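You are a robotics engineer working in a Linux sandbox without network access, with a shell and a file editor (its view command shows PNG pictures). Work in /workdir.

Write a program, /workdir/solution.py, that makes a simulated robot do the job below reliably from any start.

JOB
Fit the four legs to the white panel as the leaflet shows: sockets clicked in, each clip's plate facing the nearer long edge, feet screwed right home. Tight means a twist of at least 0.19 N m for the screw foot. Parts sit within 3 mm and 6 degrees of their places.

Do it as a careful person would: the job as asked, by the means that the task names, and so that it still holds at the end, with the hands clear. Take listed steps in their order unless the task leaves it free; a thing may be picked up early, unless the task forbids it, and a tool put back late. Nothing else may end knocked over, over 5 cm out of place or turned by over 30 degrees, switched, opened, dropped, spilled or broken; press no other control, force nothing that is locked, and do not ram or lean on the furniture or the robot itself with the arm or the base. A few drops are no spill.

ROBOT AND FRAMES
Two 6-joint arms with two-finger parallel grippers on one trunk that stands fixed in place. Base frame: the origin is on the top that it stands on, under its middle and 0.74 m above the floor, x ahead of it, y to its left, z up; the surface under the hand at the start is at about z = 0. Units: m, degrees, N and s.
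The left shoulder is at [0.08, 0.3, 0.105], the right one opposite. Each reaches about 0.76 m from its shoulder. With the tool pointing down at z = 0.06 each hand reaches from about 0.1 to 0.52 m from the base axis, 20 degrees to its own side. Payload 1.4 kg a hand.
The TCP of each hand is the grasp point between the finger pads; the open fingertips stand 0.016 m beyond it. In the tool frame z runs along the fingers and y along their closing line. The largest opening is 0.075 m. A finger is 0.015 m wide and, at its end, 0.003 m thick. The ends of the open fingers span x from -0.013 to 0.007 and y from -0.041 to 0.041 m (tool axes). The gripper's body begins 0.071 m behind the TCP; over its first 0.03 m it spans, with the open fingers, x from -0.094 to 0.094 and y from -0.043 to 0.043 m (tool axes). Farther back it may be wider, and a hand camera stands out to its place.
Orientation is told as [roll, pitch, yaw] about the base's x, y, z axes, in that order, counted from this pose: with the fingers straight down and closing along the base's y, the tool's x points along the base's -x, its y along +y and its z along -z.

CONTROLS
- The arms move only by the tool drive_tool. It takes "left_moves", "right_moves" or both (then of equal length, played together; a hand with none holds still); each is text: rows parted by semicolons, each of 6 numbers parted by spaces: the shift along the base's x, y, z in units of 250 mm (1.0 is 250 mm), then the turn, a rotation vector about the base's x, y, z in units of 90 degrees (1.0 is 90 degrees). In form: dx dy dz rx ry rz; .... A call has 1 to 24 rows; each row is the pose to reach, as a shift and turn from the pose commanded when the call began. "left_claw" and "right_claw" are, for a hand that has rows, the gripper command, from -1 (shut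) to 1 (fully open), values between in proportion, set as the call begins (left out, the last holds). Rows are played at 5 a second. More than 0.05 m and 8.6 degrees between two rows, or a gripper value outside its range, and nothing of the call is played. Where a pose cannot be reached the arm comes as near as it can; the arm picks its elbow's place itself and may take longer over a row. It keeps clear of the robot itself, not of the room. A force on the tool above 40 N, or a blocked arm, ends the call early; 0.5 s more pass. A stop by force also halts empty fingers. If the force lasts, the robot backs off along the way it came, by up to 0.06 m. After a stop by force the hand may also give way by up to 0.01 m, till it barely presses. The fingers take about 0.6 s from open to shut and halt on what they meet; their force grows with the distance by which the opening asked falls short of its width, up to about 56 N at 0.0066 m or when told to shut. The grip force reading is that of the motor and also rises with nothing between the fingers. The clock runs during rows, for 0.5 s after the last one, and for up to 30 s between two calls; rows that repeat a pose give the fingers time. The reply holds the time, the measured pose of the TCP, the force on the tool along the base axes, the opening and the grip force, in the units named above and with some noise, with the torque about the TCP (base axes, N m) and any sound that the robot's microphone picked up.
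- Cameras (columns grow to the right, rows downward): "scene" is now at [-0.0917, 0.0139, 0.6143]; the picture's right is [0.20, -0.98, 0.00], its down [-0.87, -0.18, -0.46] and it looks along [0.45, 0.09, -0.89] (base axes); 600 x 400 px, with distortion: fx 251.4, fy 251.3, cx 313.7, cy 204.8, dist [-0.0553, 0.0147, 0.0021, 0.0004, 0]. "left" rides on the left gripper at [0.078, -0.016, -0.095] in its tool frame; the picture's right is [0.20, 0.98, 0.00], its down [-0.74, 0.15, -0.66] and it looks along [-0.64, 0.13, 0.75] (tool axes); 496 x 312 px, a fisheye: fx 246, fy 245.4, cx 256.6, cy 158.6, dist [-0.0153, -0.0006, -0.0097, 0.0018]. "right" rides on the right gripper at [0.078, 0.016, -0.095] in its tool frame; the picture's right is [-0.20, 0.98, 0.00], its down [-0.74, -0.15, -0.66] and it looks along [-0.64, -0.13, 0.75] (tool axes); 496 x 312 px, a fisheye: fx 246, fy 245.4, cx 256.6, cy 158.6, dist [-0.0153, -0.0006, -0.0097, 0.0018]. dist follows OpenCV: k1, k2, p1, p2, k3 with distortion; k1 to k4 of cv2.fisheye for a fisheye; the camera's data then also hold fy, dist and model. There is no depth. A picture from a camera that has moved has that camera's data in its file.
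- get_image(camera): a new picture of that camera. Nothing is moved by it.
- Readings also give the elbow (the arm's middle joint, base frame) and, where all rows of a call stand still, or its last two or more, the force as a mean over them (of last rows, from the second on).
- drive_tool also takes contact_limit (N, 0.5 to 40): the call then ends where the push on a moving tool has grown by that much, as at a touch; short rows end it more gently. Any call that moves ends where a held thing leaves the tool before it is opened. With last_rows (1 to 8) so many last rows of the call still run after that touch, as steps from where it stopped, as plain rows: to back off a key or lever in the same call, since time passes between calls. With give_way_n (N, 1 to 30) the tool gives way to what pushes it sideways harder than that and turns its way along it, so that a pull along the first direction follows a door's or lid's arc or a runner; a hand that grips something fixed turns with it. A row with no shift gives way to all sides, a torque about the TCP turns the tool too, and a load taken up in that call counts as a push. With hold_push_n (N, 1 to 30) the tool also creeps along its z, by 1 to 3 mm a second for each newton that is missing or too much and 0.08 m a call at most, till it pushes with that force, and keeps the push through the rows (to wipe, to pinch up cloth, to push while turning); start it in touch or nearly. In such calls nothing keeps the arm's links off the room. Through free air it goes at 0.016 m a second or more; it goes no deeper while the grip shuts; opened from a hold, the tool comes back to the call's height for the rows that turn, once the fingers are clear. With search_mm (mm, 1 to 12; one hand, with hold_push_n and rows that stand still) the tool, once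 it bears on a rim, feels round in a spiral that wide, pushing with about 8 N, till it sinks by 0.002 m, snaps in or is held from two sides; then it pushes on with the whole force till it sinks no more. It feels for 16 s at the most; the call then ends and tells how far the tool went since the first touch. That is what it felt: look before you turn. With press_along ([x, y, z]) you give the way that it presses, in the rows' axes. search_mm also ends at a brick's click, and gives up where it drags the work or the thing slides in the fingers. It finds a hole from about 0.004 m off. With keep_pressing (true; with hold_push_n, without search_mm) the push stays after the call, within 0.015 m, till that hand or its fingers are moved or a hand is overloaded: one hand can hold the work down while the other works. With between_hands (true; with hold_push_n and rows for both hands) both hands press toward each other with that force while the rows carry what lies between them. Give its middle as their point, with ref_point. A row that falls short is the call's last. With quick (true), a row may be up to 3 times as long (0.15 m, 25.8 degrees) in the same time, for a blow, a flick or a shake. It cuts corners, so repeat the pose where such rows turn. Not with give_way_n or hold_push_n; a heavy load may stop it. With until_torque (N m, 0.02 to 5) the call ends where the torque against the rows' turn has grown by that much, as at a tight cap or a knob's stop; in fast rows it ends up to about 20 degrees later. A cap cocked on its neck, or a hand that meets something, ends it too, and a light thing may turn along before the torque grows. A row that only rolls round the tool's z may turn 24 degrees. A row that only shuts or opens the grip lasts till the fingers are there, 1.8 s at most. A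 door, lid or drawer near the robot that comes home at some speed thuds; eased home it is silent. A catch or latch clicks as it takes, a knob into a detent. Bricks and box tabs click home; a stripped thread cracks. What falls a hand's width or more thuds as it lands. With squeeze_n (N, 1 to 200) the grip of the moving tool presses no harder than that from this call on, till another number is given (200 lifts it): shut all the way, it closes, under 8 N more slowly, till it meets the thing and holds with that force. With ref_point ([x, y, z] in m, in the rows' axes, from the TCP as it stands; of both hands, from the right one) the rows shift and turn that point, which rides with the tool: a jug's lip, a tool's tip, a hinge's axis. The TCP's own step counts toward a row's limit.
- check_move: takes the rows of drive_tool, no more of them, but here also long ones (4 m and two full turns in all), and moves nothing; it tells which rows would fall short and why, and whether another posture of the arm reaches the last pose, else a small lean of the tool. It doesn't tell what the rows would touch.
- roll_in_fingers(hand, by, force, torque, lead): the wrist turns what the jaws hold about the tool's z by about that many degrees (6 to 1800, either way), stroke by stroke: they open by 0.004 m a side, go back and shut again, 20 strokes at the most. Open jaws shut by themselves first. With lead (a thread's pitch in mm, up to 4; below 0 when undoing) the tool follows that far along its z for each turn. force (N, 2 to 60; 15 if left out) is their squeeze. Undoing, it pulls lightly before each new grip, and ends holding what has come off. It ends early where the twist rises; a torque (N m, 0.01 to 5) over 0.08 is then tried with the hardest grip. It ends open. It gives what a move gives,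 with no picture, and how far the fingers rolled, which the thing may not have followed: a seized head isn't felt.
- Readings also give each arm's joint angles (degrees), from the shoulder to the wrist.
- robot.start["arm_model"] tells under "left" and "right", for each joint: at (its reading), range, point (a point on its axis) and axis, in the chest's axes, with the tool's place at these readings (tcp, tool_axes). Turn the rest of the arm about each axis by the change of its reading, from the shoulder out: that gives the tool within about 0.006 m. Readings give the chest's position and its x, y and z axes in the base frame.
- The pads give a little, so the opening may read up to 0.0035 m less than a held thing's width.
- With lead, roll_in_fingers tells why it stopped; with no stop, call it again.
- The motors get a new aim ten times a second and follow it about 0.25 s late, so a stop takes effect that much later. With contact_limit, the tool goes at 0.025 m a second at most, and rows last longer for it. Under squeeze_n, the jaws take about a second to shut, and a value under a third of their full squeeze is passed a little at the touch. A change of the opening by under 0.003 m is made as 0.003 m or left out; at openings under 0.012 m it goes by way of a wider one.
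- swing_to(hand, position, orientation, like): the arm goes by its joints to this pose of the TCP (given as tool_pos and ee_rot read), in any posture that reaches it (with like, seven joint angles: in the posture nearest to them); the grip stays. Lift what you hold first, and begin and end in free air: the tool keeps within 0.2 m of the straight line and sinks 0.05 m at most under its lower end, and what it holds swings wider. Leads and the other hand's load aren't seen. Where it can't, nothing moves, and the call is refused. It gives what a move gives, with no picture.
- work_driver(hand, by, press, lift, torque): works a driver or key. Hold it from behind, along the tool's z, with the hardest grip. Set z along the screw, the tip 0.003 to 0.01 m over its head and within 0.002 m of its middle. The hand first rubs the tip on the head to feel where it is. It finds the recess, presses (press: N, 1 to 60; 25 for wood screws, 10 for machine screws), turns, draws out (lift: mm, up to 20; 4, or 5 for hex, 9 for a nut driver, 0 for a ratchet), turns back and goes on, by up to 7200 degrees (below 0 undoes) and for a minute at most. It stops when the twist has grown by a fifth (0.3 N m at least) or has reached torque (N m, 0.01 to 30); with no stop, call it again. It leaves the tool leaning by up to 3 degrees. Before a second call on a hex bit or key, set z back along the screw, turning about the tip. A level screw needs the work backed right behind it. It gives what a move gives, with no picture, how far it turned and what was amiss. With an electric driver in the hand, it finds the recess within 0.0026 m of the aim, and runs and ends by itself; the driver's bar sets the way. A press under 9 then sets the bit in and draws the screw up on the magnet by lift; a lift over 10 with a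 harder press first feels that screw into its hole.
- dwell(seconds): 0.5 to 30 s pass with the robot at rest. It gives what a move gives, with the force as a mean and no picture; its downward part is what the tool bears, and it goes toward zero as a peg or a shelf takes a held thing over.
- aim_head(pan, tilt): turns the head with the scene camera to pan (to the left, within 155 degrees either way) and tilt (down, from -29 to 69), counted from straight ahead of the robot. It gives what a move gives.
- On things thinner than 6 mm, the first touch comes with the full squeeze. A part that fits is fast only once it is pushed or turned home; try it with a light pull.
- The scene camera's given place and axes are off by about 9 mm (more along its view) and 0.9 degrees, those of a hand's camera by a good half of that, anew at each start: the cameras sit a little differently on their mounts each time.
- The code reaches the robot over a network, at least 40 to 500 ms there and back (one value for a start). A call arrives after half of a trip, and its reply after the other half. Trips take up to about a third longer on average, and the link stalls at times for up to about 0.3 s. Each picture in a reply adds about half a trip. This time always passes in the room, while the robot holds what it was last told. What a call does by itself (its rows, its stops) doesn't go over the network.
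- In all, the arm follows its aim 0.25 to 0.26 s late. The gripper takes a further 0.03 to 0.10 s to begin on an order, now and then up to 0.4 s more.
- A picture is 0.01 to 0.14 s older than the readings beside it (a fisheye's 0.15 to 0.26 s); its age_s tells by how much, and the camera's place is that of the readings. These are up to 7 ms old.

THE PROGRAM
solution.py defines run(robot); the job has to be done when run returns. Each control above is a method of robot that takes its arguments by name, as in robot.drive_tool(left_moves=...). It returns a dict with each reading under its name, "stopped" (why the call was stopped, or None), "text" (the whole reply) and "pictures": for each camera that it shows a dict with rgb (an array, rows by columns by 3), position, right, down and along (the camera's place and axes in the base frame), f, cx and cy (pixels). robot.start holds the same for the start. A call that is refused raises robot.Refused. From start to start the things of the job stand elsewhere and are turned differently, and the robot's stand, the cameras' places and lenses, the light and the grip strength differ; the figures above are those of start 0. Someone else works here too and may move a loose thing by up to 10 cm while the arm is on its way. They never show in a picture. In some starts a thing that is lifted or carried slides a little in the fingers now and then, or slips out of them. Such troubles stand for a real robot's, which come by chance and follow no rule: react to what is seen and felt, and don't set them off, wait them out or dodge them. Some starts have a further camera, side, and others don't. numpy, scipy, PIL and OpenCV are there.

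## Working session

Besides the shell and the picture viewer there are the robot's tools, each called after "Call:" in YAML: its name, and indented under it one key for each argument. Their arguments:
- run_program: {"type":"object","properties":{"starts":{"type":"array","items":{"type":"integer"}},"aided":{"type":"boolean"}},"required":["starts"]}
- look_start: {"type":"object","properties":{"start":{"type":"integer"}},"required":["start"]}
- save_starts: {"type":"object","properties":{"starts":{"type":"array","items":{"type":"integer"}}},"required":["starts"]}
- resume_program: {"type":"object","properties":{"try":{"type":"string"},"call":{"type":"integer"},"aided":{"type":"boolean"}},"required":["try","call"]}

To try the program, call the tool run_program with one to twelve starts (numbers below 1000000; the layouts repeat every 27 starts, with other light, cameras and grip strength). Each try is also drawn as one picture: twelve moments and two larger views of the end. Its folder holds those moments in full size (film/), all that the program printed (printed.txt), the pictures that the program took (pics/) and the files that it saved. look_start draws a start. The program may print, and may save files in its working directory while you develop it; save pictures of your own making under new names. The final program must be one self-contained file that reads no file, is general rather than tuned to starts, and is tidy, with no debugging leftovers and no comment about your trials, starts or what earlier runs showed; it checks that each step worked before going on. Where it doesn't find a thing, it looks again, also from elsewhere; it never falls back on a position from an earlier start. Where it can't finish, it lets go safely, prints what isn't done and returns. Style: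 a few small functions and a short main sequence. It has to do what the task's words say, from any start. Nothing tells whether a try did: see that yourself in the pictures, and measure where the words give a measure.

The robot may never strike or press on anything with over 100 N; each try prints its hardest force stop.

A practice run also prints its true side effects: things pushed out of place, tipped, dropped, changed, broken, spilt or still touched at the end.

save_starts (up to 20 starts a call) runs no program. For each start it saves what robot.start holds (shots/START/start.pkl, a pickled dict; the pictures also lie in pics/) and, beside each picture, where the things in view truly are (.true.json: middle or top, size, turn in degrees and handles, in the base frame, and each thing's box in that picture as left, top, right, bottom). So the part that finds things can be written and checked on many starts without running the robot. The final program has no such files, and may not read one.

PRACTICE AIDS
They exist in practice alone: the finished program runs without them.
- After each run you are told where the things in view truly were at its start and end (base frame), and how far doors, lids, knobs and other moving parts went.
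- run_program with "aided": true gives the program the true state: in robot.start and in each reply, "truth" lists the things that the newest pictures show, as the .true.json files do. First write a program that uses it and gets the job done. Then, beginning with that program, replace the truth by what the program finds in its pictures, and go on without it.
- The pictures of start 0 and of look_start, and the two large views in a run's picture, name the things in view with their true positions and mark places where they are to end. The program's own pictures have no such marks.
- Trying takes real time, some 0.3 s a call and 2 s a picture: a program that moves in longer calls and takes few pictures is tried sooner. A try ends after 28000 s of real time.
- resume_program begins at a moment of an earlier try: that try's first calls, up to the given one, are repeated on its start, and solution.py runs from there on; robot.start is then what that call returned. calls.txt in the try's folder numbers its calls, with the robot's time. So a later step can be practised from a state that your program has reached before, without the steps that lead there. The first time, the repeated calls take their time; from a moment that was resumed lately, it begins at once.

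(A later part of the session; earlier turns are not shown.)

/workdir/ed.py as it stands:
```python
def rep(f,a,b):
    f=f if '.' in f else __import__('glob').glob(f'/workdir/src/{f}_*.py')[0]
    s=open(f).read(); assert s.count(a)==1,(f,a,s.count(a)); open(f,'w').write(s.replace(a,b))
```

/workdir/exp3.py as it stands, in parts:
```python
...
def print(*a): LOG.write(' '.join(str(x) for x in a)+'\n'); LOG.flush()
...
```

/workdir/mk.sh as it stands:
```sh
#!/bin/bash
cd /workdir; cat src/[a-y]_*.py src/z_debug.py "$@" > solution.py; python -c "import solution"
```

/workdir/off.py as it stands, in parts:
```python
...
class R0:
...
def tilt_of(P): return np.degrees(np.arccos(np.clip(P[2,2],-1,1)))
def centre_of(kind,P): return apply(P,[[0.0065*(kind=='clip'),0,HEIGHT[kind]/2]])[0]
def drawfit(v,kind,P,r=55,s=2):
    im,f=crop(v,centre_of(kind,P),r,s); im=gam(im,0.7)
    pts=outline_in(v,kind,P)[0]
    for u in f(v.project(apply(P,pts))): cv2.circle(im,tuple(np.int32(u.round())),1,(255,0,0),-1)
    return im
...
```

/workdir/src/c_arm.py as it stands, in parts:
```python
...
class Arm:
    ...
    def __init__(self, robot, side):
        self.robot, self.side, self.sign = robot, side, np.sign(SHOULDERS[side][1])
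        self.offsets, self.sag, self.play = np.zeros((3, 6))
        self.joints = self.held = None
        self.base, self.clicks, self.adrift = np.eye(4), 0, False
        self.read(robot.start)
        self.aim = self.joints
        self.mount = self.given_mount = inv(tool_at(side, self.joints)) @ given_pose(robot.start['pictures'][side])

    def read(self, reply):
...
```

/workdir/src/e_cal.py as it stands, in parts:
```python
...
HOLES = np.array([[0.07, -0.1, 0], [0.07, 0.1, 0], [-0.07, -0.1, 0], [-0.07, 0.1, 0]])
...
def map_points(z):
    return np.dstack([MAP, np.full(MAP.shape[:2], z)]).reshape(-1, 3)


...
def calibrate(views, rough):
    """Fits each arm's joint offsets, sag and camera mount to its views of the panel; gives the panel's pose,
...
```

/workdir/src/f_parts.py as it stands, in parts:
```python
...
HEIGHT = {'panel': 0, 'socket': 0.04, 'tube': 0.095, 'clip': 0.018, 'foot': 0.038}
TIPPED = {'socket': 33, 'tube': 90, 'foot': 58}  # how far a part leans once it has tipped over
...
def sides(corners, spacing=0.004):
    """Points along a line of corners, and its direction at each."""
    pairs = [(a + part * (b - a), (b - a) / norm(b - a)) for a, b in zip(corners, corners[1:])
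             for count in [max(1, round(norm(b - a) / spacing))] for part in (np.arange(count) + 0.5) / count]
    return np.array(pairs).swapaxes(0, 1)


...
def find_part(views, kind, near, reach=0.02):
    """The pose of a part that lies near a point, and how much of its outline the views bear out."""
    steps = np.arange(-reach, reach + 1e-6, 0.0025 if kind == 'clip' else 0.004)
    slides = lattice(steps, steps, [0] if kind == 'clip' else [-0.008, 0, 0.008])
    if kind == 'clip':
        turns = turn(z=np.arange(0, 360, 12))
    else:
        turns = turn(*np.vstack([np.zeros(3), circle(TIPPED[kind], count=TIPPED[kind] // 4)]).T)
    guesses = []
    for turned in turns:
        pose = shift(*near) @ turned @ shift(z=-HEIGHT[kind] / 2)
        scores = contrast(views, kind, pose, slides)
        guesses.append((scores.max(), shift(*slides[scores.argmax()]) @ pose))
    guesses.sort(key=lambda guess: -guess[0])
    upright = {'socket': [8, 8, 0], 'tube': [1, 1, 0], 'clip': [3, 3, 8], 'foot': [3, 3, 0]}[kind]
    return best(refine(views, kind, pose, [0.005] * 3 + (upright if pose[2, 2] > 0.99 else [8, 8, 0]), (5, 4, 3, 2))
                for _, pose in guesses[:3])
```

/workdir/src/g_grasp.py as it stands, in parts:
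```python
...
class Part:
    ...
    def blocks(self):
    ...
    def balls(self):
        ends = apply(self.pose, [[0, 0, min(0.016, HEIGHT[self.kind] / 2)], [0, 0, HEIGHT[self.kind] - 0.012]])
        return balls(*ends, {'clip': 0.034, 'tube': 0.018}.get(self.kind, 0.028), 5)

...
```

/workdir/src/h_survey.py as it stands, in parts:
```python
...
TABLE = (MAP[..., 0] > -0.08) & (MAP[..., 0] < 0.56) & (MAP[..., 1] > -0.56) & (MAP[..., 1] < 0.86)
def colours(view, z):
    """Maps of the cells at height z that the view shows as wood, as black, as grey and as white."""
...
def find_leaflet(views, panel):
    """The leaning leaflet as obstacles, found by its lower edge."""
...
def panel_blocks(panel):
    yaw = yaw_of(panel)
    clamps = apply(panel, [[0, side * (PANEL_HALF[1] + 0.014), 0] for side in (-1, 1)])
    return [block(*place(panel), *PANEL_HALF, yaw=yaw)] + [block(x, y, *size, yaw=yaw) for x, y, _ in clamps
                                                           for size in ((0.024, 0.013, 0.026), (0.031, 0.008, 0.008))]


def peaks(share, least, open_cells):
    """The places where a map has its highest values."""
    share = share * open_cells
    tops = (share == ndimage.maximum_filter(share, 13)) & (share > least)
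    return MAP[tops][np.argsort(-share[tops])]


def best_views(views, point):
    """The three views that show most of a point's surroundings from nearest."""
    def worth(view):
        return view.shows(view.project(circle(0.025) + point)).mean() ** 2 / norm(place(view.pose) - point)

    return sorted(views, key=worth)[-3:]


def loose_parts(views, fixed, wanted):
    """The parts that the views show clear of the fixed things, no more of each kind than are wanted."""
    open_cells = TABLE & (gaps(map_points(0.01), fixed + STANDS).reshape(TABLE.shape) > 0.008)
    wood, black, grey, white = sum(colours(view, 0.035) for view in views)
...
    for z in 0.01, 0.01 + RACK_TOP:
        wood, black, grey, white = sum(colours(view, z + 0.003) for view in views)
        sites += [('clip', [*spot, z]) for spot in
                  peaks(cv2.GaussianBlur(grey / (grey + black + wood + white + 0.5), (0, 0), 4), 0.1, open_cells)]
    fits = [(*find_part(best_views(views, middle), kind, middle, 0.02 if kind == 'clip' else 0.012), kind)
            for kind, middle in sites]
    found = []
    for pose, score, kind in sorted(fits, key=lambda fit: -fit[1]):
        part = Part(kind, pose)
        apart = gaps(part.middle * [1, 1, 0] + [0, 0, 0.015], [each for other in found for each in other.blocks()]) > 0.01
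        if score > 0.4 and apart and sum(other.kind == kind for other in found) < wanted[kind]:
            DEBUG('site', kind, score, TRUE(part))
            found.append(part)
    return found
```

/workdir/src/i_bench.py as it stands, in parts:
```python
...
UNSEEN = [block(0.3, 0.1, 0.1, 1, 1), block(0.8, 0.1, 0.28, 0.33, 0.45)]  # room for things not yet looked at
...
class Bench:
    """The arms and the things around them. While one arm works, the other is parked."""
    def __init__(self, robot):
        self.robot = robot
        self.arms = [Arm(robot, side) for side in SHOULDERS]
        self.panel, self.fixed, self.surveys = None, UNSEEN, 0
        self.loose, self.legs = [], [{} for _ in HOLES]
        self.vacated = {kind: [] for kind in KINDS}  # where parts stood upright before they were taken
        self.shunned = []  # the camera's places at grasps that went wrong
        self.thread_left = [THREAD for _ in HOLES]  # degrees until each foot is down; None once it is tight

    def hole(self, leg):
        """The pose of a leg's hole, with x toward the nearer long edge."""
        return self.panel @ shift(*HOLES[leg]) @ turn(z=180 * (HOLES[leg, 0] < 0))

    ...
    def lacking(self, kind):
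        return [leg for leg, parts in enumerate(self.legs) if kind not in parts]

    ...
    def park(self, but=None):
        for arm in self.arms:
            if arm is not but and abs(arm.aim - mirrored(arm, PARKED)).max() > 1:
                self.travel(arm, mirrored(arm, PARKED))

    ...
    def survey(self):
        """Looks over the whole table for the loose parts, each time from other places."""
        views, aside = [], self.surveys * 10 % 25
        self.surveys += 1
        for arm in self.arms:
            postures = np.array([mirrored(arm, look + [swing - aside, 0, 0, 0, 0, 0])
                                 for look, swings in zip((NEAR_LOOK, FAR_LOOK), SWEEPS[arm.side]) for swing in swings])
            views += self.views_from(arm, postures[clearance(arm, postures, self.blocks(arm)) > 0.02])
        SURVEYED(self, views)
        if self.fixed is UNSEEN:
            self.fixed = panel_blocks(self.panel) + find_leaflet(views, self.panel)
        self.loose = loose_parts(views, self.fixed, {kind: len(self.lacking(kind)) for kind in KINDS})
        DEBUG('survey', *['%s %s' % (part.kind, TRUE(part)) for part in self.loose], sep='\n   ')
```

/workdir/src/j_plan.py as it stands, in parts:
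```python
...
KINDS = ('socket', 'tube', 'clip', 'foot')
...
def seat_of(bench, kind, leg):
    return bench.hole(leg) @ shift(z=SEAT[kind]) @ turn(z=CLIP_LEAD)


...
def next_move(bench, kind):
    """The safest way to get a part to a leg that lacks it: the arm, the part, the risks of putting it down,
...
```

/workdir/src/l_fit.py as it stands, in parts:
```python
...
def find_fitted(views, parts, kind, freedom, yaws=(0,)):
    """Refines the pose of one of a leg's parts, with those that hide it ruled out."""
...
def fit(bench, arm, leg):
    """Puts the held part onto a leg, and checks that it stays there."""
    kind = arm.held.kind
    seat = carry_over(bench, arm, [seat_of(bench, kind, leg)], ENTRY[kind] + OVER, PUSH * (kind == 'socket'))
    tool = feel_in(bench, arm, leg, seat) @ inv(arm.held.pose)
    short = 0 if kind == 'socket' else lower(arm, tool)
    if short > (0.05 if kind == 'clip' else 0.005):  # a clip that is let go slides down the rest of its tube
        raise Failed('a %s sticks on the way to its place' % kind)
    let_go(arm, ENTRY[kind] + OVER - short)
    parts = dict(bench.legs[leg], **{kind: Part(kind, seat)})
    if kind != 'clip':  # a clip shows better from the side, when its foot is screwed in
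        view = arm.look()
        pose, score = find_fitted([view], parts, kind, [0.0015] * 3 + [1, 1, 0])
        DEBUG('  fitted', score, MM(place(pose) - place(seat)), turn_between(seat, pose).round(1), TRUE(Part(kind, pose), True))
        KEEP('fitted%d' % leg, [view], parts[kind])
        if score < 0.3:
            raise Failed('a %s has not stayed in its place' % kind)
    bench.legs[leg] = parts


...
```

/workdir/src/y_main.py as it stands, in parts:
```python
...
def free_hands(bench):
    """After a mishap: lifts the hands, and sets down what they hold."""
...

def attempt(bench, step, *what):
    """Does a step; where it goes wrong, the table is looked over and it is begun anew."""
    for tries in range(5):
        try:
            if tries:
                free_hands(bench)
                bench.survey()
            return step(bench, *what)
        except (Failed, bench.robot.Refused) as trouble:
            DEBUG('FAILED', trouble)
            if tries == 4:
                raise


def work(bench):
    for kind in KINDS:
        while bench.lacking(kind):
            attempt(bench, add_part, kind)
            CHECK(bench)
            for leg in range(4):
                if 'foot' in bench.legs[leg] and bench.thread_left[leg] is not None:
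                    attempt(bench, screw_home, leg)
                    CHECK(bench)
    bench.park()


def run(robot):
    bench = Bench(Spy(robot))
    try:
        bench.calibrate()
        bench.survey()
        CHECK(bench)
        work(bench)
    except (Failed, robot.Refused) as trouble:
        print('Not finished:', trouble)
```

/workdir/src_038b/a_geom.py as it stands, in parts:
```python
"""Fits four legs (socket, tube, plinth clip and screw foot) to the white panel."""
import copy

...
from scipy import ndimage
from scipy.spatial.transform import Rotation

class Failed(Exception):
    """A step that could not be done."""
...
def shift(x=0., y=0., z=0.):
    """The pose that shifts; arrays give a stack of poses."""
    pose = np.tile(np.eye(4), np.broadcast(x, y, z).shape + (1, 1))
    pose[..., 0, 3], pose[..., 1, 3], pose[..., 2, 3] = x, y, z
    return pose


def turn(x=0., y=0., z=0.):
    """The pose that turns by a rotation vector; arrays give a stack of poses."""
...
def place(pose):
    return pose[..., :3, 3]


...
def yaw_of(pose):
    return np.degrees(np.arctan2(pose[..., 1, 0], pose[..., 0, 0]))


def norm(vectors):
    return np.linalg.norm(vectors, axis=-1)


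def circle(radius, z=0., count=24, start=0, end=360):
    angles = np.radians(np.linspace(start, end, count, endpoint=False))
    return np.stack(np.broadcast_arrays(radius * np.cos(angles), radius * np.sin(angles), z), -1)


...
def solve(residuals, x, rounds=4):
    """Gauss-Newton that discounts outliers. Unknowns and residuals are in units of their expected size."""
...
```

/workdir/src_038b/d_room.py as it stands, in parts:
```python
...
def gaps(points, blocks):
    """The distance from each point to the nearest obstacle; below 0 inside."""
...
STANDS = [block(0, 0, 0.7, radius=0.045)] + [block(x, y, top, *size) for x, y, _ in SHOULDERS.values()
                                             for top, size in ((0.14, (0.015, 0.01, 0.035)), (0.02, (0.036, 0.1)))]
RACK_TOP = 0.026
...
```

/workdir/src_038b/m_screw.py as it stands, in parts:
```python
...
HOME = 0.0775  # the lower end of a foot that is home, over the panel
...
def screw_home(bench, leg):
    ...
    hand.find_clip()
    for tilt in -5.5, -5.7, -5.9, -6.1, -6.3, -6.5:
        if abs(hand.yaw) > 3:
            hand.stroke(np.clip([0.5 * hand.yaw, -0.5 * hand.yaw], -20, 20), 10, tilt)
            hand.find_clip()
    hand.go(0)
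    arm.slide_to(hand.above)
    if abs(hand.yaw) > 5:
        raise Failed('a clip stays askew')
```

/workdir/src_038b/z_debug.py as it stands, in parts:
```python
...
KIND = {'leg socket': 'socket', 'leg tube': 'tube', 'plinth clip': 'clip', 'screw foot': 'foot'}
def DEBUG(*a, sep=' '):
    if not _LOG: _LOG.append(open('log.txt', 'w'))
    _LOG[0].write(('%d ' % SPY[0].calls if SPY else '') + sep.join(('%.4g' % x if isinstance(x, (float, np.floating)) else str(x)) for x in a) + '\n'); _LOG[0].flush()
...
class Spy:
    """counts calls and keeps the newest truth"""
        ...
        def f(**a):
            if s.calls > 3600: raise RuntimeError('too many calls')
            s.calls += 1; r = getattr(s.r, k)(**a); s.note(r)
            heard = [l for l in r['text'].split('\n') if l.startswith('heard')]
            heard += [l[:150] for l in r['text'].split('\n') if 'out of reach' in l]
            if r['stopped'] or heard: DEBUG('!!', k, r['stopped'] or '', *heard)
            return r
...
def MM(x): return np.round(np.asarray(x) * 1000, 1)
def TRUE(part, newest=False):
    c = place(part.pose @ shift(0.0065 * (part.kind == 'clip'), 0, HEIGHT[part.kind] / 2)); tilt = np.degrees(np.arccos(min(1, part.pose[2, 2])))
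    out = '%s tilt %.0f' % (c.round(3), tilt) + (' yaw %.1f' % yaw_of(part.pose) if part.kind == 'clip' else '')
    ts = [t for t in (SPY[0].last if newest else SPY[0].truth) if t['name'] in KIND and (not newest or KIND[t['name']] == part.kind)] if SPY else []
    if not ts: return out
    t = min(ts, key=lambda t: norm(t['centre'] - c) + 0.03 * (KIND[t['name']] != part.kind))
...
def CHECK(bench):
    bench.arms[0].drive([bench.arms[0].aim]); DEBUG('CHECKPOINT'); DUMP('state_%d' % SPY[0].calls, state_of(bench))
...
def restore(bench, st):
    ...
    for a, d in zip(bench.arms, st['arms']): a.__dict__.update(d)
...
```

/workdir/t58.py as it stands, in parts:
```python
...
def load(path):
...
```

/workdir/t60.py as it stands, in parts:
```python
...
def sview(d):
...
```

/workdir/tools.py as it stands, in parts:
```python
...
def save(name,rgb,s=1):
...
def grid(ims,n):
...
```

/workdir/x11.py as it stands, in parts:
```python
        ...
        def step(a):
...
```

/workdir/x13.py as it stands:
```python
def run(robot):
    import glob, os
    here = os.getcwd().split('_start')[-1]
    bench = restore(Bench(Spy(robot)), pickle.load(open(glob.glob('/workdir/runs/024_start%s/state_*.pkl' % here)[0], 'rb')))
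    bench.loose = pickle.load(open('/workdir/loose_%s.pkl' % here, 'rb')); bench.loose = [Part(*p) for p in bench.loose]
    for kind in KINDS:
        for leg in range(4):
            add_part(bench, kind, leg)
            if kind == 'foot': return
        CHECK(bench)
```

```bash
cd /workdir; cat > t65.py <<'E'
from t60 import *
import glob, sys, time
from multiprocessing import Pool
def one(f):
    D=pickle.load(open(f,'rb')); V=[sview(d) for d in D['views']]
    for v in V: v.mingled=()
    fixed=D['fixed'] if D['calls']>200 else panel_blocks(D['panel'])+find_leaflet(V,D['panel'])
    wanted={k:sum(k not in leg for leg in D['legs']) for k in KINDS}
    log=[]; S.DEBUG=lambda *a,**k: log.append(a)
    t0=time.time(); parts=loose_parts(V,fixed,wanted); dt=time.time()-t0
    scores=[a[2] for a in log if a[0]=='site']; out=[]
    T=[t for t in D['truth'] if t['name'] in KIND]
    for p,s in zip(parts,scores):
        c=centre_of(p.kind,p.pose); t=min((t for t in T if KIND[t['name']]==p.kind),key=lambda t:norm(c-t['centre']))
        if norm(c-t['centre'])>0.009 or abs(tilt_of(p.pose)-t['tilt'])>12 or t['tilt']>45: out.append('%s %.2f at %s off %s tilt %d/%d'%(p.kind,s,c.round(3),MM(c-t['centre']).round(),tilt_of(p.pose),t['tilt']))
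    return '%s %ds n %d/%d min %.2f %s'%(f[5:-4],dt,len(parts),sum(wanted.values()),min(scores+[1]),out)
if __name__=='__main__':
    fs=sorted(glob.glob(sys.argv[1]))
    for r in Pool(2).imap(one,fs): print(r,flush=True)
E
timeout 570 python t65.py 'runs/038_start*/survey_1[0-9][0-9].pkl'; timeout 200 python t65.py 'runs/038_start[25][05]*/survey_2[03]*.pkl'
```

```text
038_start112/survey_149 39s n 16/16 min 0.62 ['clip 0.94 at [ 0.227 -0.193  0.037] off [18.  2.  2.] tilt 0/0', 'foot 0.94 at [ 0.468 -0.219  0.024] off [18.  4.  5.] tilt 0/0', 'foot 0.92 at [0.123 0.123 0.021] off [16.  4.  2.] tilt 0/0', 'clip 0.92 at [ 0.27  -0.13   0.036] off [17.  3.  1.] tilt 0/0', 'clip 0.92 at [ 0.218 -0.26   0.042] off [19.  2.  2.] tilt 8/9', 'clip 0.89 at [ 0.295 -0.046  0.035] off [18.  2. -0.] tilt 0/0', 'tube 0.84 at [0.086 0.482 0.048] off [13.  4. -0.] tilt 0/0', 'socket 0.77 at [0.225 0.676 0.038] off [10.  6.  4.] tilt 0/0', 'socket 0.75 at [0.227 0.525 0.036] off [12.  5.  2.] tilt 0/0', 'tube 0.72 at [0.302 0.772 0.052] off [8. 8. 4.] tilt 1/0', 'foot 0.72 at [ 0.279 -0.343  0.029] off [21.  2. 10.] tilt 3/0', 'socket 0.66 at [0.398 0.587 0.023] off [11.  8.  3.] tilt 1/0', 'tube 0.65 at [0.384 0.475 0.045] off [18.  3. -3.] tilt 2/0', 'foot 0.64 at [0.336 0.033 0.023] off [15.  4.  4.] tilt 3/0', 'tube 0.63 at [0.483 0.591 0.043] off [22. 10. -5.] tilt 0/0', 'socket 0.62 at [0.25  0.378 0.018] off [13.  3. -2.] tilt 28/29']
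038_start142/survey_155 37s n 16/16 min 0.65 ['clip 0.91 at [ 0.233 -0.189  0.035] off [-16.  -3.   0.] tilt 0/0', 'clip 0.90 at [ 0.256 -0.016  0.037] off [-13.  -2.  -1.] tilt 7/9', 'foot 0.89 at [ 0.425 -0.29   0.023] off [-15.  -6.   4.] tilt 1/0', 'foot 0.87 at [0.102 0.067 0.021] off [-13.  -1.   2.] tilt 0/0', 'clip 0.87 at [ 0.245 -0.073  0.035] off [-14.  -3.   0.] tilt 0/0', 'clip 0.87 at [ 0.321 -0.233  0.036] off [-15.  -5.   1.] tilt 0/0', 'foot 0.84 at [0.436 0.065 0.019] off [-12.  -3.  -0.] tilt 0/0', 'tube 0.83 at [0.171 0.436 0.047] off [-9. -1. -1.] tilt 0/0', 'foot 0.81 at [ 0.4  -0.13  0.02] off [-12.  -6.   0.] tilt 6/7', 'tube 0.81 at [0.103 0.445 0.047] off [-9.  1. -1.] tilt 0/0']
038_start174/survey_149 38s n 16/16 min 0.58 ['tube 0.83 at [0.023 0.476 0.049] off [9. 2. 1.] tilt 0/0', 'socket 0.77 at [0.374 0.729 0.039] off [11.  2.  5.] tilt 0/0', 'socket 0.76 at [0.274 0.496 0.036] off [9. 1. 2.] tilt 0/0', 'tube 0.75 at [0.46  0.413 0.046] off [11. -3. -2.] tilt 0/0', 'tube 0.70 at [0.211 0.631 0.051] off [10.  2.  3.] tilt 1/0', 'socket 0.66 at [0.429 0.541 0.018] off [15. -1. -4.] tilt 34/35', 'socket 0.58 at [0.275 0.646 0.038] off [10.  2.  4.] tilt 0/0']
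038_start206/survey_153 37s n 16/16 min 0.61 []
038_start235/survey_152 41s n 16/16 min 0.58 ['foot 0.93 at [0.462 0.05  0.019] off [-5.  9. -0.] tilt 1/0', 'clip 0.84 at [ 0.378 -0.015  0.035] off [-4.  8. -0.] tilt 0/0', 'tube 0.83 at [0.127 0.581 0.049] off [-15.   3.   1.] tilt 0/0', 'tube 0.80 at [0.109 0.441 0.046] off [-12.   2.  -2.] tilt 0/0', 'tube 0.76 at [0.432 0.502 0.046] off [-15.  11.  -2.] tilt 0/0', 'socket 0.74 at [0.247 0.65  0.035] off [-18.   5.   1.] tilt 1/0', 'socket 0.73 at [0.248 0.575 0.035] off [-17.   5.   1.] tilt 0/0', 'socket 0.69 at [0.193 0.466 0.024] off [-14.   4.   2.] tilt 38/37', 'tube 0.58 at [0.338 0.58  0.046] off [-17.  10.  -2.] tilt 2/0', 'socket 0.58 at [0.256 0.799 0.02 ] off [-18.  10.  -0.] tilt 29/30']
038_start267/survey_153 34s n 16/16 min 0.61 ['clip 0.91 at [ 0.274 -0.395  0.039] off [-9. -0.  2.] tilt 6/8', 'foot 0.90 at [ 0.276 -0.47   0.024] off [-10.  -2.   6.] tilt 0/0', 'clip 0.90 at [ 0.319 -0.259  0.035] off [-9. -0.  0.] tilt 0/0', 'clip 0.88 at [ 0.251 -0.146  0.035] off [-9.  1.  0.] tilt 1/0', 'foot 0.87 at [0.13  0.025 0.022] off [-8. -1.  3.] tilt 0/0', 'clip 0.86 at [ 0.249 -0.22   0.035] off [-10.  -0.  -0.] tilt 0/0', 'foot 0.74 at [ 0.405 -0.388  0.024] off [-8. -2.  4.] tilt 5/6']
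038_start27/survey_150 40s n 16/16 min 0.50 ['tube 0.89 at [0.133 0.193 0.047] off [ 8.  4. -1.] tilt 0/0', 'tube 0.87 at [0.205 0.702 0.046] off [16.  6. -2.] tilt 0/0', 'tube 0.81 at [0.504 0.545 0.042] off [22.  1. -6.] tilt 0/0', 'socket 0.78 at [0.28  0.624 0.033] off [16.  4. -1.] tilt 0/0', 'socket 0.77 at [0.37  0.475 0.033] off [13.  2. -1.] tilt 0/0', 'socket 0.73 at [0.182 0.426 0.02 ] off [13.  6. -0.] tilt 0/0', 'tube 0.68 at [0.41  0.681 0.045] off [17.  4. -3.] tilt 0/0', 'socket 0.50 at [0.304 0.329 0.016] off [11.  0. -4.] tilt 31/29']
038_start296/survey_156 37s n 15/16 min 0.47 ['clip 0.93 at [ 0.24  -0.252  0.037] off [-19.  -7.   2.] tilt 0/0', 'clip 0.92 at [ 0.244 -0.343  0.041] off [-20.  -8.   3.] tilt 7/8', 'clip 0.91 at [ 0.244 -0.101  0.037] off [-15.  -6.   2.] tilt 0/0', 'foot 0.91 at [ 0.346 -0.436  0.026] off [-22. -10.   7.] tilt 0/0', 'foot 0.90 at [0.114 0.082 0.021] off [-11.  -3.   2.] tilt 0/0', 'clip 0.89 at [ 0.301 -0.176  0.036] off [-17.  -9.   1.] tilt 0/0', 'foot 0.71 at [ 0.396 -0.288  0.025] off [-18. -11.   5.] tilt 3/6', 'foot 0.69 at [0.166 0.472 0.011] off [ 41. 387.  -8.] tilt 7/0', 'tube 0.68 at [0.469 0.618 0.045] off [ 9. -6. -3.] tilt 0/0']
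038_start55/survey_149 48s n 16/16 min 0.66 ['foot 0.93 at [ 0.417 -0.217  0.022] off [9. 3. 2.] tilt 0/0', 'tube 0.68 at [0.374 0.415 0.045] off [ 9.  2. -4.] tilt 1/0', 'foot 0.67 at [0.186 0.031 0.024] off [8. 2. 5.] tilt 1/0']
038_start83/survey_159 38s n 16/16 min 0.61 ['foot 0.94 at [ 0.164 -0.452  0.027] off [-19.  -4.   8.] tilt 0/0', 'clip 0.92 at [ 0.242 -0.223  0.036] off [-17.  -3.   1.] tilt 0/0', 'clip 0.91 at [ 0.241 -0.298  0.037] off [-18.  -3.   2.] tilt 0/0', 'clip 0.91 at [ 0.225 -0.371  0.041] off [-18.  -4.   3.] tilt 9/9', 'clip 0.89 at [ 0.265 -0.158  0.04 ] off [-17.  -4.   1.] tilt 9/11', 'foot 0.88 at [0.084 0.067 0.023] off [-15.  -3.   4.] tilt 1/0', 'foot 0.77 at [ 0.4   -0.304  0.024] off [-18.  -4.   5.] tilt 3/3', 'foot 0.75 at [ 0.356 -0.439  0.025] off [-19.  -3.   6.] tilt 1/0', 'socket 0.74 at [0.253 0.494 0.035] off [-12.  -1.   1.] tilt 0/0', 'socket 0.73 at [0.252 0.661 0.022] off [-12.  -1.   2.] tilt 0/0', 'socket 0.70 at [0.145 0.47  0.022] off [-12.   0.   2.] tilt 1/0', 'tube 0.70 at [0.415 0.296 0.045] off [-13.  -2.  -3.] tilt 0/0', 'tube 0.68 at [0.251 0.263 0.047] off [-14.  -3.  -1.] tilt 0/0', 'socket 0.66 at [0.181 0.375 0.021] off [-13.  -1.   0.] tilt 1/0', 'tube 0.65 at [0.327 0.628 0.048] off [-12.  -0.   0.] tilt 0/0', 'tube 0.61 at [0.404 0.518 0.048] off [-13.  -1.  -0.] tilt 0/0']
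038_start206/survey_2067 26s n 1/1 min 0.80 ['foot 0.80 at [ 0.189 -0.304  0.018] off [ 4. -1. -1.] tilt 60/58']
038_start206/survey_2349 22s n 1/1 min 0.80 ['foot 0.80 at [ 0.188 -0.303  0.015] off [ 3. -0. -4.] tilt 59/58']
```

```bash
cd /workdir; python - <<'E'
from ed import rep
rep('t65.py', """    for p,s in zip(parts,scores):
        c=centre_of(p.kind,p.pose); t=min""", """    pn=D['panel']; 
    C=np.array([centre_of(p.kind,p.pose) for p in parts]); N=np.array([min((t['centre'] for t in T),key=lambda x:norm(c-x)) for c in C])
    A=np.c_[C[:,:2]-[.3,.1],np.ones(len(C))]; W=np.linalg.solve(A.T@A+np.diag([.01,.01,0]),A.T@(N-C)) if len(C)>5 else np.zeros((3,3))
    for p,s,c in zip(parts,scores,C+A@W):
        t=min""")
rep('f', """    else:
        turns = turn(*np.vstack([np.zeros(3), circle(TIPPED[kind], count=TIPPED[kind] // 4)]).T)
""", """    else:
        turns = turn(*np.vstack([np.zeros(3), circle(TIPPED[kind], count=TIPPED[kind] // 4)]).T)
        if kind == 'tube':  # its height tells whether it stands or lies
            turns = turns[:1] if near[2] > 0.035 else turns[1:]
""")
E
./mk.sh; cat > t66.py <<'E'
from t60 import *
D=pickle.load(open('runs/038_start296/survey_156.pkl','rb')); V=[sview(d) for d in D['views']]
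c=np.array([0.166,0.472,0.02]); print([(t['name'],t['centre'],t['tilt']) for t in D['truth'] if norm(t['centre']-c)<0.12])
ims=[]
for k,z in ('socket',.028),('foot',.02):
    B=best_views(V,c); P,s=find_part(B,k,[.166,.472,z],0.012); print(k,s,centre_of(k,P),tilt_of(P)); ims+=[drawfit(v,k,P,60,3) for v in B]
tools.save('a',tools.grid(ims,3))
import cProfile,pstats
cProfile.run("loose_parts(V,panel_blocks(D['panel'])+find_leaflet(V,D['panel']),dict.fromkeys(KINDS,4))",'p.out'); pstats.Stats('p.out').sort_stats('cumtime').print_stats(14)
E
python t66.py | cut -c1-150 | grep -v '^$'
```

```text
[('leg tube', [0.092, 0.501, 0.048], 0), ('leg socket', [0.167, 0.473, 0.02], 0)]
socket 0.6944080389731565 [0.1671 0.4715 0.0191] 1.4244935132192609
foot 0.6944433669525081 [0.1661 0.4721 0.0108] 7.360698335725013
Mon Dec 28 05:51:41 2026    p.out
         31789589 function calls (31550029 primitive calls) in 38.439 seconds
   Ordered by: cumulative time
   List reduced from 293 to 14 due to restriction <14>
   ncalls  tottime  percall  cumtime  percall filename:lineno(function)
        1    0.000    0.000   38.439   38.439 {built-in method builtins.exec}
        1    0.000    0.000   38.439   38.439 <string>:1(<module>)
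        1    0.004    0.004   37.949   37.949 /workdir/solution.py:918(loose_parts)
       99    0.028    0.000   36.705    0.371 /workdir/solution.py:742(find_part)
     1437    1.062    0.001   19.351    0.013 /workdir/solution.py:693(contrast)
537461/300619    0.072    0.000   17.275    0.000 {built-in method builtins.max}
       99    0.000    0.000   17.235    0.174 /workdir/solution.py:738(best)
      354    0.002    0.000   17.234    0.049 /workdir/solution.py:759(<genexpr>)
      255    0.079    0.000   17.232    0.068 /workdir/solution.py:710(refine)
     7371    0.083    0.000   16.056    0.002 /workdir/solution.py:683(outline_in)
     7371    0.073    0.000   15.850    0.002 /workdir/solution.py:665(outline)
     5481    0.784    0.000   12.819    0.002 /workdir/solution.py:630(silhouette)
    11718    4.314    0.000   11.594    0.001 /workdir/solution.py:623(sides)
   119079    2.578    0.000    8.276    0.000 /workdir/solution.py:145(project)
```

View /workdir/v/a.png

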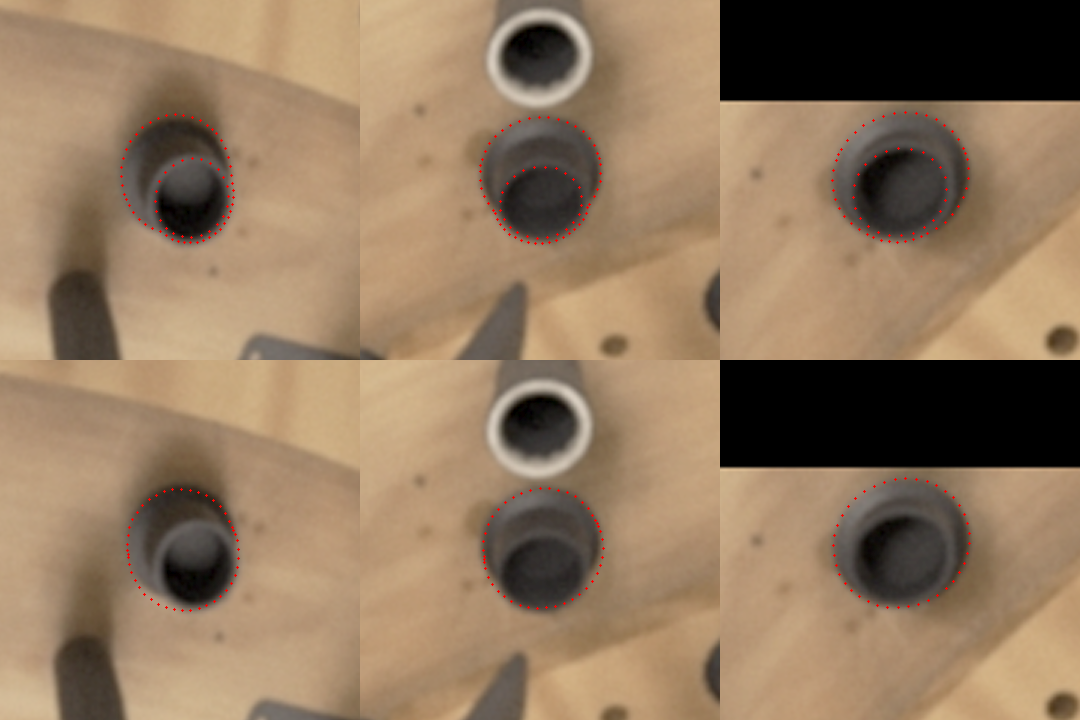

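```bash
cd /workdir; python - <<'E'
from ed import rep
rep('f', """    pairs = [(a + part * (b - a), (b - a) / norm(b - a)) for a, b in zip(corners, corners[1:])
             for count in [max(1, round(norm(b - a) / spacing))] for part in (np.arange(count) + 0.5) / count]
    return np.array(pairs).swapaxes(0, 1)
""", """    steps = np.diff(corners, axis=0)
    counts = np.maximum(1, np.round(norm(steps) / spacing)).astype(int)
    side = np.repeat(np.arange(len(steps)), counts)
    parts = (np.cumsum(counts)[side] - np.arange(len(side)) - 0.5) / counts[side]
    return np.array([corners[side] + parts[:, None] * steps[side], (steps / norm(steps)[:, None])[side]])
""")
s=open('src/h_survey.py').read()
a=s.index('def loose_parts')
s=s[:a]+'''def likely_parts(views, fixed):
    """Parts fitted to the black and the grey patches that lie clear of the fixed things, each with its score."""
    open_cells = TABLE & (gaps(map_points(0.01), fixed + STANDS).reshape(TABLE.shape) > 0.008)
    wood, black, grey, white = sum(colours(view, 0.035) for view in views)
    sites = [(kind, [*spot, z]) for kind, z in (('tube', 0.048), ('tube', 0.02), ('socket', 0.028), ('foot', 0.02)) for spot in
             peaks(cv2.GaussianBlur(black / (black + 2 * wood + white + 0.5), (0, 0), 2), 0.4, open_cells)]
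    for z in 0.01, 0.01 + RACK_TOP:
        wood, black, grey, white = sum(colours(view, z + 0.003) for view in views)
        sites += [('clip', [*spot, z]) for spot in
                  peaks(cv2.GaussianBlur(grey / (grey + black + wood + white + 0.5), (0, 0), 4), 0.1, open_cells)]
    fits = [(kind, *find_part(best_views(views, middle), kind, middle, 0.02 if kind == 'clip' else 0.012)) for kind, middle in sites]
    return [(Part(kind, pose), score) for kind, pose, score in fits if score > 0.4]


def loose_parts(views, fixed, wanted):
    """Shares the wanted kinds out among the things that the views show, since some kinds look much alike."""
    things = {}
    for part, score in sorted(likely_parts(views, fixed), key=lambda fit: -fit[1]):
        thing = next((other for other in things if gaps(part.middle * [1, 1, 0] + [0, 0, 0.015], other.blocks()) < 0.01), part)
        things.setdefault(thing, {}).setdefault(part.kind, (part, score))
    fits = [[thing.get(kind, (None, 0)) for kind in wanted] for thing in things.values()]
    scores = np.reshape([score for row in fits for _, score in row], (len(fits), len(wanted)))
    for r, c in zip(*linear_sum_assignment(-scores)):  # DEBUG
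        if fits[r][c][0]: DEBUG('site', wanted[c], fits[r][c][1], {k: round(float(v[1]), 2) for k, v in list(things.values())[r].items()}, TRUE(fits[r][c][0]))  # DEBUG
    return [fits[row][column][0] for row, column in zip(*linear_sum_assignment(-scores)) if scores[row, column]]


'''
open('src/h_survey.py','w').write(s)
rep('a','from scipy.spatial','from scipy.optimize import linear_sum_assignment\nfrom scipy.spatial')
rep('i',"{kind: len(self.lacking(kind)) for kind in KINDS})","[kind for kind in KINDS for _ in self.lacking(kind)])")
rep('t65.py',"wanted={k:sum(k not in leg for leg in D['legs']) for k in KINDS}","wanted=[k for k in KINDS for leg in D['legs'] if k not in leg]")
rep('t65.py',"sum(wanted.values())","len(wanted)")
rep('t65.py',"min %.2f %s'","min %.2f lead %.2f %s'")
rep('t65.py',"min(scores+[1]),out","min(scores+[1]),min([1]+[a[2]-max([0]+[v for k,v in a[3].items() if k!=a[1]]) for a in log if a[0]=='site']),out")
E
./mk.sh;  timeout 400 python t65.py 'runs/038_start*/survey_1[0-9][0-9].pkl' | cut -c1-300; timeout 170 python t65.py 'runs/038_start55/survey_[12]*.pkl' | cut -c1-300
```

```text
038_start112/survey_149 24s n 16/16 min 0.60 lead 0.06 ['tube 0.63 at [0.468 0.583 0.042] off [ 7.  2. -6.] tilt 0/0']
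038_start142/survey_155 24s n 16/16 min 0.65 lead 0.08 []
038_start174/survey_149 27s n 16/16 min 0.58 lead 0.07 []
038_start206/survey_153 25s n 16/16 min 0.61 lead 0.07 []
038_start235/survey_152 26s n 16/16 min 0.58 lead 0.15 []
038_start267/survey_153 20s n 16/16 min 0.61 lead 0.09 []
038_start27/survey_150 24s n 16/16 min 0.50 lead 0.16 []
038_start296/survey_156 22s n 16/16 min 0.47 lead 0.00 []
038_start55/survey_149 27s n 16/16 min 0.66 lead 0.07 []
038_start83/survey_159 22s n 16/16 min 0.61 lead 0.07 []
038_start55/survey_1265 19s n 5/5 min 0.72 lead 0.44 ['foot 0.92 at [ 0.416 -0.219  0.024] off [8. 1. 5.] tilt 1/0', 'foot 0.72 at [0.085 0.001 0.019] off [7. 3. 0.] tilt 57/58']
038_start55/survey_149 28s n 16/16 min 0.66 lead 0.07 []
038_start55/survey_1649 17s n 5/5 min 0.75 lead 0.34 ['foot 0.93 at [ 0.416 -0.22   0.024] off [ 8. -0.  5.] tilt 1/0', 'foot 0.75 at [0.085 0.001 0.019] off [ 7.  3. -0.] tilt 57/58']
038_start55/survey_2488 13s n 1/1 min 0.65 lead 0.65 ['foot 0.65 at [ 0.085 -0.     0.021] off [7. 2. 2.] tilt 58/58']
038_start55/survey_2590 12s n 1/1 min 0.76 lead 0.76 ['foot 0.76 at [0.085 0.    0.019] off [7. 2. 0.] tilt 57/58']
038_start55/survey_2689 14s n 1/1 min 0.69 lead 0.69 ['foot 0.69 at [0.086 0.001 0.021] off [8. 3. 2.] tilt 58/58']
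038_start55/survey_2781 10s n 1/1 min 0.74 lead 0.74 ['foot 0.74 at [ 0.085 -0.     0.019] off [7. 2. 0.] tilt 57/58']
```

```bash
cd /workdir; cat > t67.py <<'E'
from t60 import *
import glob, sys
from multiprocessing import Pool
def bench_of(f):
    D=pickle.load(open(f,'rb')); b=Bench(R0); m=[a.mount for a in b.arms]; restore(b,D)
    if 'given_mount' not in D['arms'][0]:
        for a,M in zip(b.arms,m): a.mount=M
    return b
def trial(args):
    f,kind,seed=args; b=bench_of(f); rng=np.random.default_rng(seed)
    keep=[p for p in b.loose if p.kind==kind][seed%4]
    for k in KINDS[:KINDS.index(kind)+1]:
        for leg in range(4):
            if k!=kind or leg!=seed//4%4: b.legs[leg][k]=Part(k,seat_of(b,k,leg))
        b.loose=[p for p in b.loose if p.kind!=k]
    for _ in range(100):
        c=keep.middle+circle(rng.uniform(.05,.1),count=360)[rng.integers(360)]; c[2]={'foot':.019,'tube':.016}[kind]
        p=Part(kind,shift(*c)@turn(*circle(TIPPED[kind],count=360)[rng.integers(360)])@shift(z=-HEIGHT[kind]/2))
        if gaps(p.balls()[:,:3]*[1,1,0]+[0,0,.015],b.blocks(b.arms[0])[:len(b.fixed)]+[e for q in b.parts() for e in q.blocks()]+STANDS).min()>0.0149 and gaps(c*[1,1,0]+[0,0,.04],STANDS)>0.025: break
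    b.loose.append(p); log=[]; S.DEBUG=lambda *a,**k: log.append(a)
    try: m=next_move(b,kind); return log[0][5],m[4] is None,c
    except Failed: return np.inf,False,c
if __name__=='__main__':
    fs=[sorted(glob.glob(d+'/state_*.pkl'),key=lambda p:int(p.split('_')[-1][:-4]))[0] for d in sorted(glob.glob('runs/038_start*')) if '296' not in d]
    for kind in sys.argv[1:]:
        R=Pool(2).map(trial,[(f,kind,9*s+i) for i,f in enumerate(fs) for s in range(7)])
        r=np.array([x[0] for x in R]); print(kind,'n',len(r),'inf',np.isinf(r).sum(),'direct',sum(x[1] for x in R),np.percentile(r[np.isfinite(r)],[25,50,75,90]).round(1) if np.isfinite(r).any() else '')
        print([x[2][:2].round(2).tolist() for x in R if x[0]==np.inf][:20])
E
timeout 550 python t67.py foot tube
```

```text
foot n 63 inf 6 direct 41 [ 3.7  5.6  7.7 12.2]
[[0.08, 0.05], [0.49, 0.07], [0.49, 0.11], [0.11, -0.18], [0.44, -0.1], [0.02, -0.17]]multiprocessing.pool.RemoteTraceback: 
"""
Traceback (most recent call last):
  File "/workdir/t67.py", line 11, in trial
    keep=[p for p in b.loose if p.kind==kind][seed%4]
         ~~~~~~~~~~~~~~~~~~~~~~~~~~~~~~~~~~~~^^^^^^^^
IndexError: list index out of range
"""

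The above exception was the direct cause of the following exception:

Traceback (most recent call last):
  File "/workdir/t67.py", line 26, in <module>
    R=Pool(2).map(trial,[(f,kind,9*s+i) for i,f in enumerate(fs) for s in range(7)])
IndexError: list index out of range
```

```bash
cd /workdir; cat > t68.py <<'E'
from t67 import *
def one(f):
    D=pickle.load(open(f,'rb')); d=f.rsplit('/',1)[0]
    st=[s for s in sorted(glob.glob(d+'/state_*.pkl'),key=lambda p:int(p.split('_')[-1][:-4])) if int(s.split('_')[-1][:-4])<D['call']][-1]
    b=bench_of(st); leg=int(np.argmin([norm((place(b.hole(k))-place(D['pose']))[:2]) for k in range(4)])); parts=b.legs[leg]; parts['foot'].pose=b.hole(leg)@shift(z=HOME)
    V=[sview(v) for v in D['views']]
    P,s=find_fitted(V,parts,'clip',[0.0015]*3+[1,1,6],range(-18,13,6))
    t=min((t for t in D['truth'] if 'clip' in t['name']),key=lambda t:norm(t['centre']-place(P)))
    ty=(t['yaw']+270+180)%360-180; e=lambda Q:(yaw_of(Q)-ty+180)%360-180
    far=find_fitted(V,parts,'clip',[0.0015]*3+[1,1,6],range(40,320,12))
    return e(P),e(D['pose']),s,far[1]
fs=sorted(glob.glob('runs/038_start*/shot_*_clip.pkl')); R=np.array(Pool(2).map(one,fs))
print(len(R)); print('new',R[:,0].round(1)); print('old',R[:,1].round(1)); print('score',R[:,2].round(2)); print('far',R[:,3].round(2))
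E
timeout 500 python t68.py
```

```text
35
new [-0.3  0.6  0.7  0.1  0.2 -0.7 -1.  -0.4 -0.2 -0.7 -0.8 -2.2 -1.9 -1.3 -1.1  0.2 -1.2  1.5  0.2 -1.4  0.3  0.1  0.1 -0.1 -0.1 -0.5  0.   0.5  1.1  1.2  0.9  0.3 -1.  -0.6  0. ]
old [-1.2 -0.5 -0.3 -0.2  0.4 -0.6 -0.6  0.3 -0.4  0.1  0.1 -0.8 -1.4 -0.9 -1.  -1.1 -1.7 -0.8 -0.5 -1.7  1.1  0.7  0.5  1.2  2.   0.5 -0.1 -2.4  1.3 -3.6  0.4 -0.4 -1.4 -0.   0.1]
score [0.48 0.42 0.44 0.41 0.46 0.49 0.51 0.51 0.49 0.48 0.5  0.45 0.43 0.49 0.45 0.46 0.5  0.31 0.45 0.47 0.47 0.48 0.52 0.46 0.44 0.45 0.44 0.44 0.5  0.47 0.47 0.5  0.51 0.48 0.48]
far [0.26 0.27 0.24 0.26 0.23 0.28 0.27 0.23 0.26 0.26 0.26 0.26 0.27 0.26 0.25 0.26 0.23 0.26 0.23 0.26 0.28 0.28 0.28 0.25 0.26 0.24 0.25 0.28 0.26 0.26 0.27 0.25 0.23 0.22 0.26]
```

```bash
cd /workdir; python - <<'E'
from ed import rep
rep('t67.py',"keep=[p for p in b.loose if p.kind==kind][seed%4]","keep=[p for p in b.loose if p.kind==kind]; keep=keep[seed%len(keep)]")
rep('m',"if score < 0.3:","if score < 0.36:")
E
./mk.sh; timeout 550 python t67.py tube; ls runs/038_start27/pics | head -5
```

```text
tube n 63 inf 49 direct 13 [12.1 12.6 15.4 18.1]
[[0.39, 0.75], [0.5, 0.66], [0.4, 0.56], [0.29, 0.69], [0.46, 0.65], [0.13, 0.39], [0.49, 0.61], [0.44, 0.48], [0.19, 0.53], [0.15, 0.42], [0.52, 0.6], [0.44, 0.49], [0.51, 0.45], [0.23, 0.58], [0.02, 0.54], [0.43, 0.48], [-0.04, 0.53], [0.43, 0.51], [0.13, 0.49], [0.48, 0.3]]
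000_left.json
000_left.png
000_right.json
000_right.png
000_scene.json
```

```bash
cd /workdir; python - <<'E'
from ed import rep
s=open('src/y_main.py').read()
a=s.index('def attempt')
s=s[:a]+'''def attempt(bench, step, *what):
    """Does a step; where it goes wrong, the table is looked over and it is begun anew."""
    for tries in range(6):
        try:
            if tries or bench.fixed is UNSEEN:
                free_hands(bench)
                bench.survey()
                CHECK(bench)
            return step(bench, *what)
        except (Failed, bench.robot.Refused) as trouble:
            DEBUG('FAILED', trouble)
            if tries == 5:
                raise


def build_legs(bench):
    for kind in KINDS:
        while bench.lacking(kind):
            attempt(bench, add_part, kind)
            CHECK(bench)
            for leg, parts in enumerate(bench.legs):
                if 'foot' in parts and leg not in bench.finished:
                    attempt(bench, screw_home, leg)
                    CHECK(bench)


def give_up(bench, trouble):
    print('Not finished: %s.' % trouble)
    for leg, parts in enumerate(bench.legs):
        if leg not in bench.finished:
            print('Leg %d lacks:' % (leg + 1), ', '.join([kind for kind in KINDS if kind not in parts] + ['screwing home']))
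    with contextlib.suppress(Failed, bench.robot.Refused):
        free_hands(bench)
        bench.park()


def run(robot):
    robot = Spy(robot)  # DEBUG
    bench = Bench(robot)
    try:
        bench.calibrate()
        build_legs(bench)
        bench.park()
        print('All four legs are fitted.')
    except (Failed, robot.Refused) as trouble:
        give_up(bench, trouble)


'''
open('src/y_main.py','w').write(s)
rep('a','import copy','import contextlib\nimport copy')
rep('i','self.loose, self.legs = [], [{} for _ in HOLES]','self.loose, self.legs, self.finished = [], [{} for _ in HOLES], []')
rep('m',"""        raise Failed('a clip stays askew')
""","""        raise Failed('a clip stays askew')
    bench.finished.append(leg)
""")
E
./mk.sh
```

```text
(no output)
```

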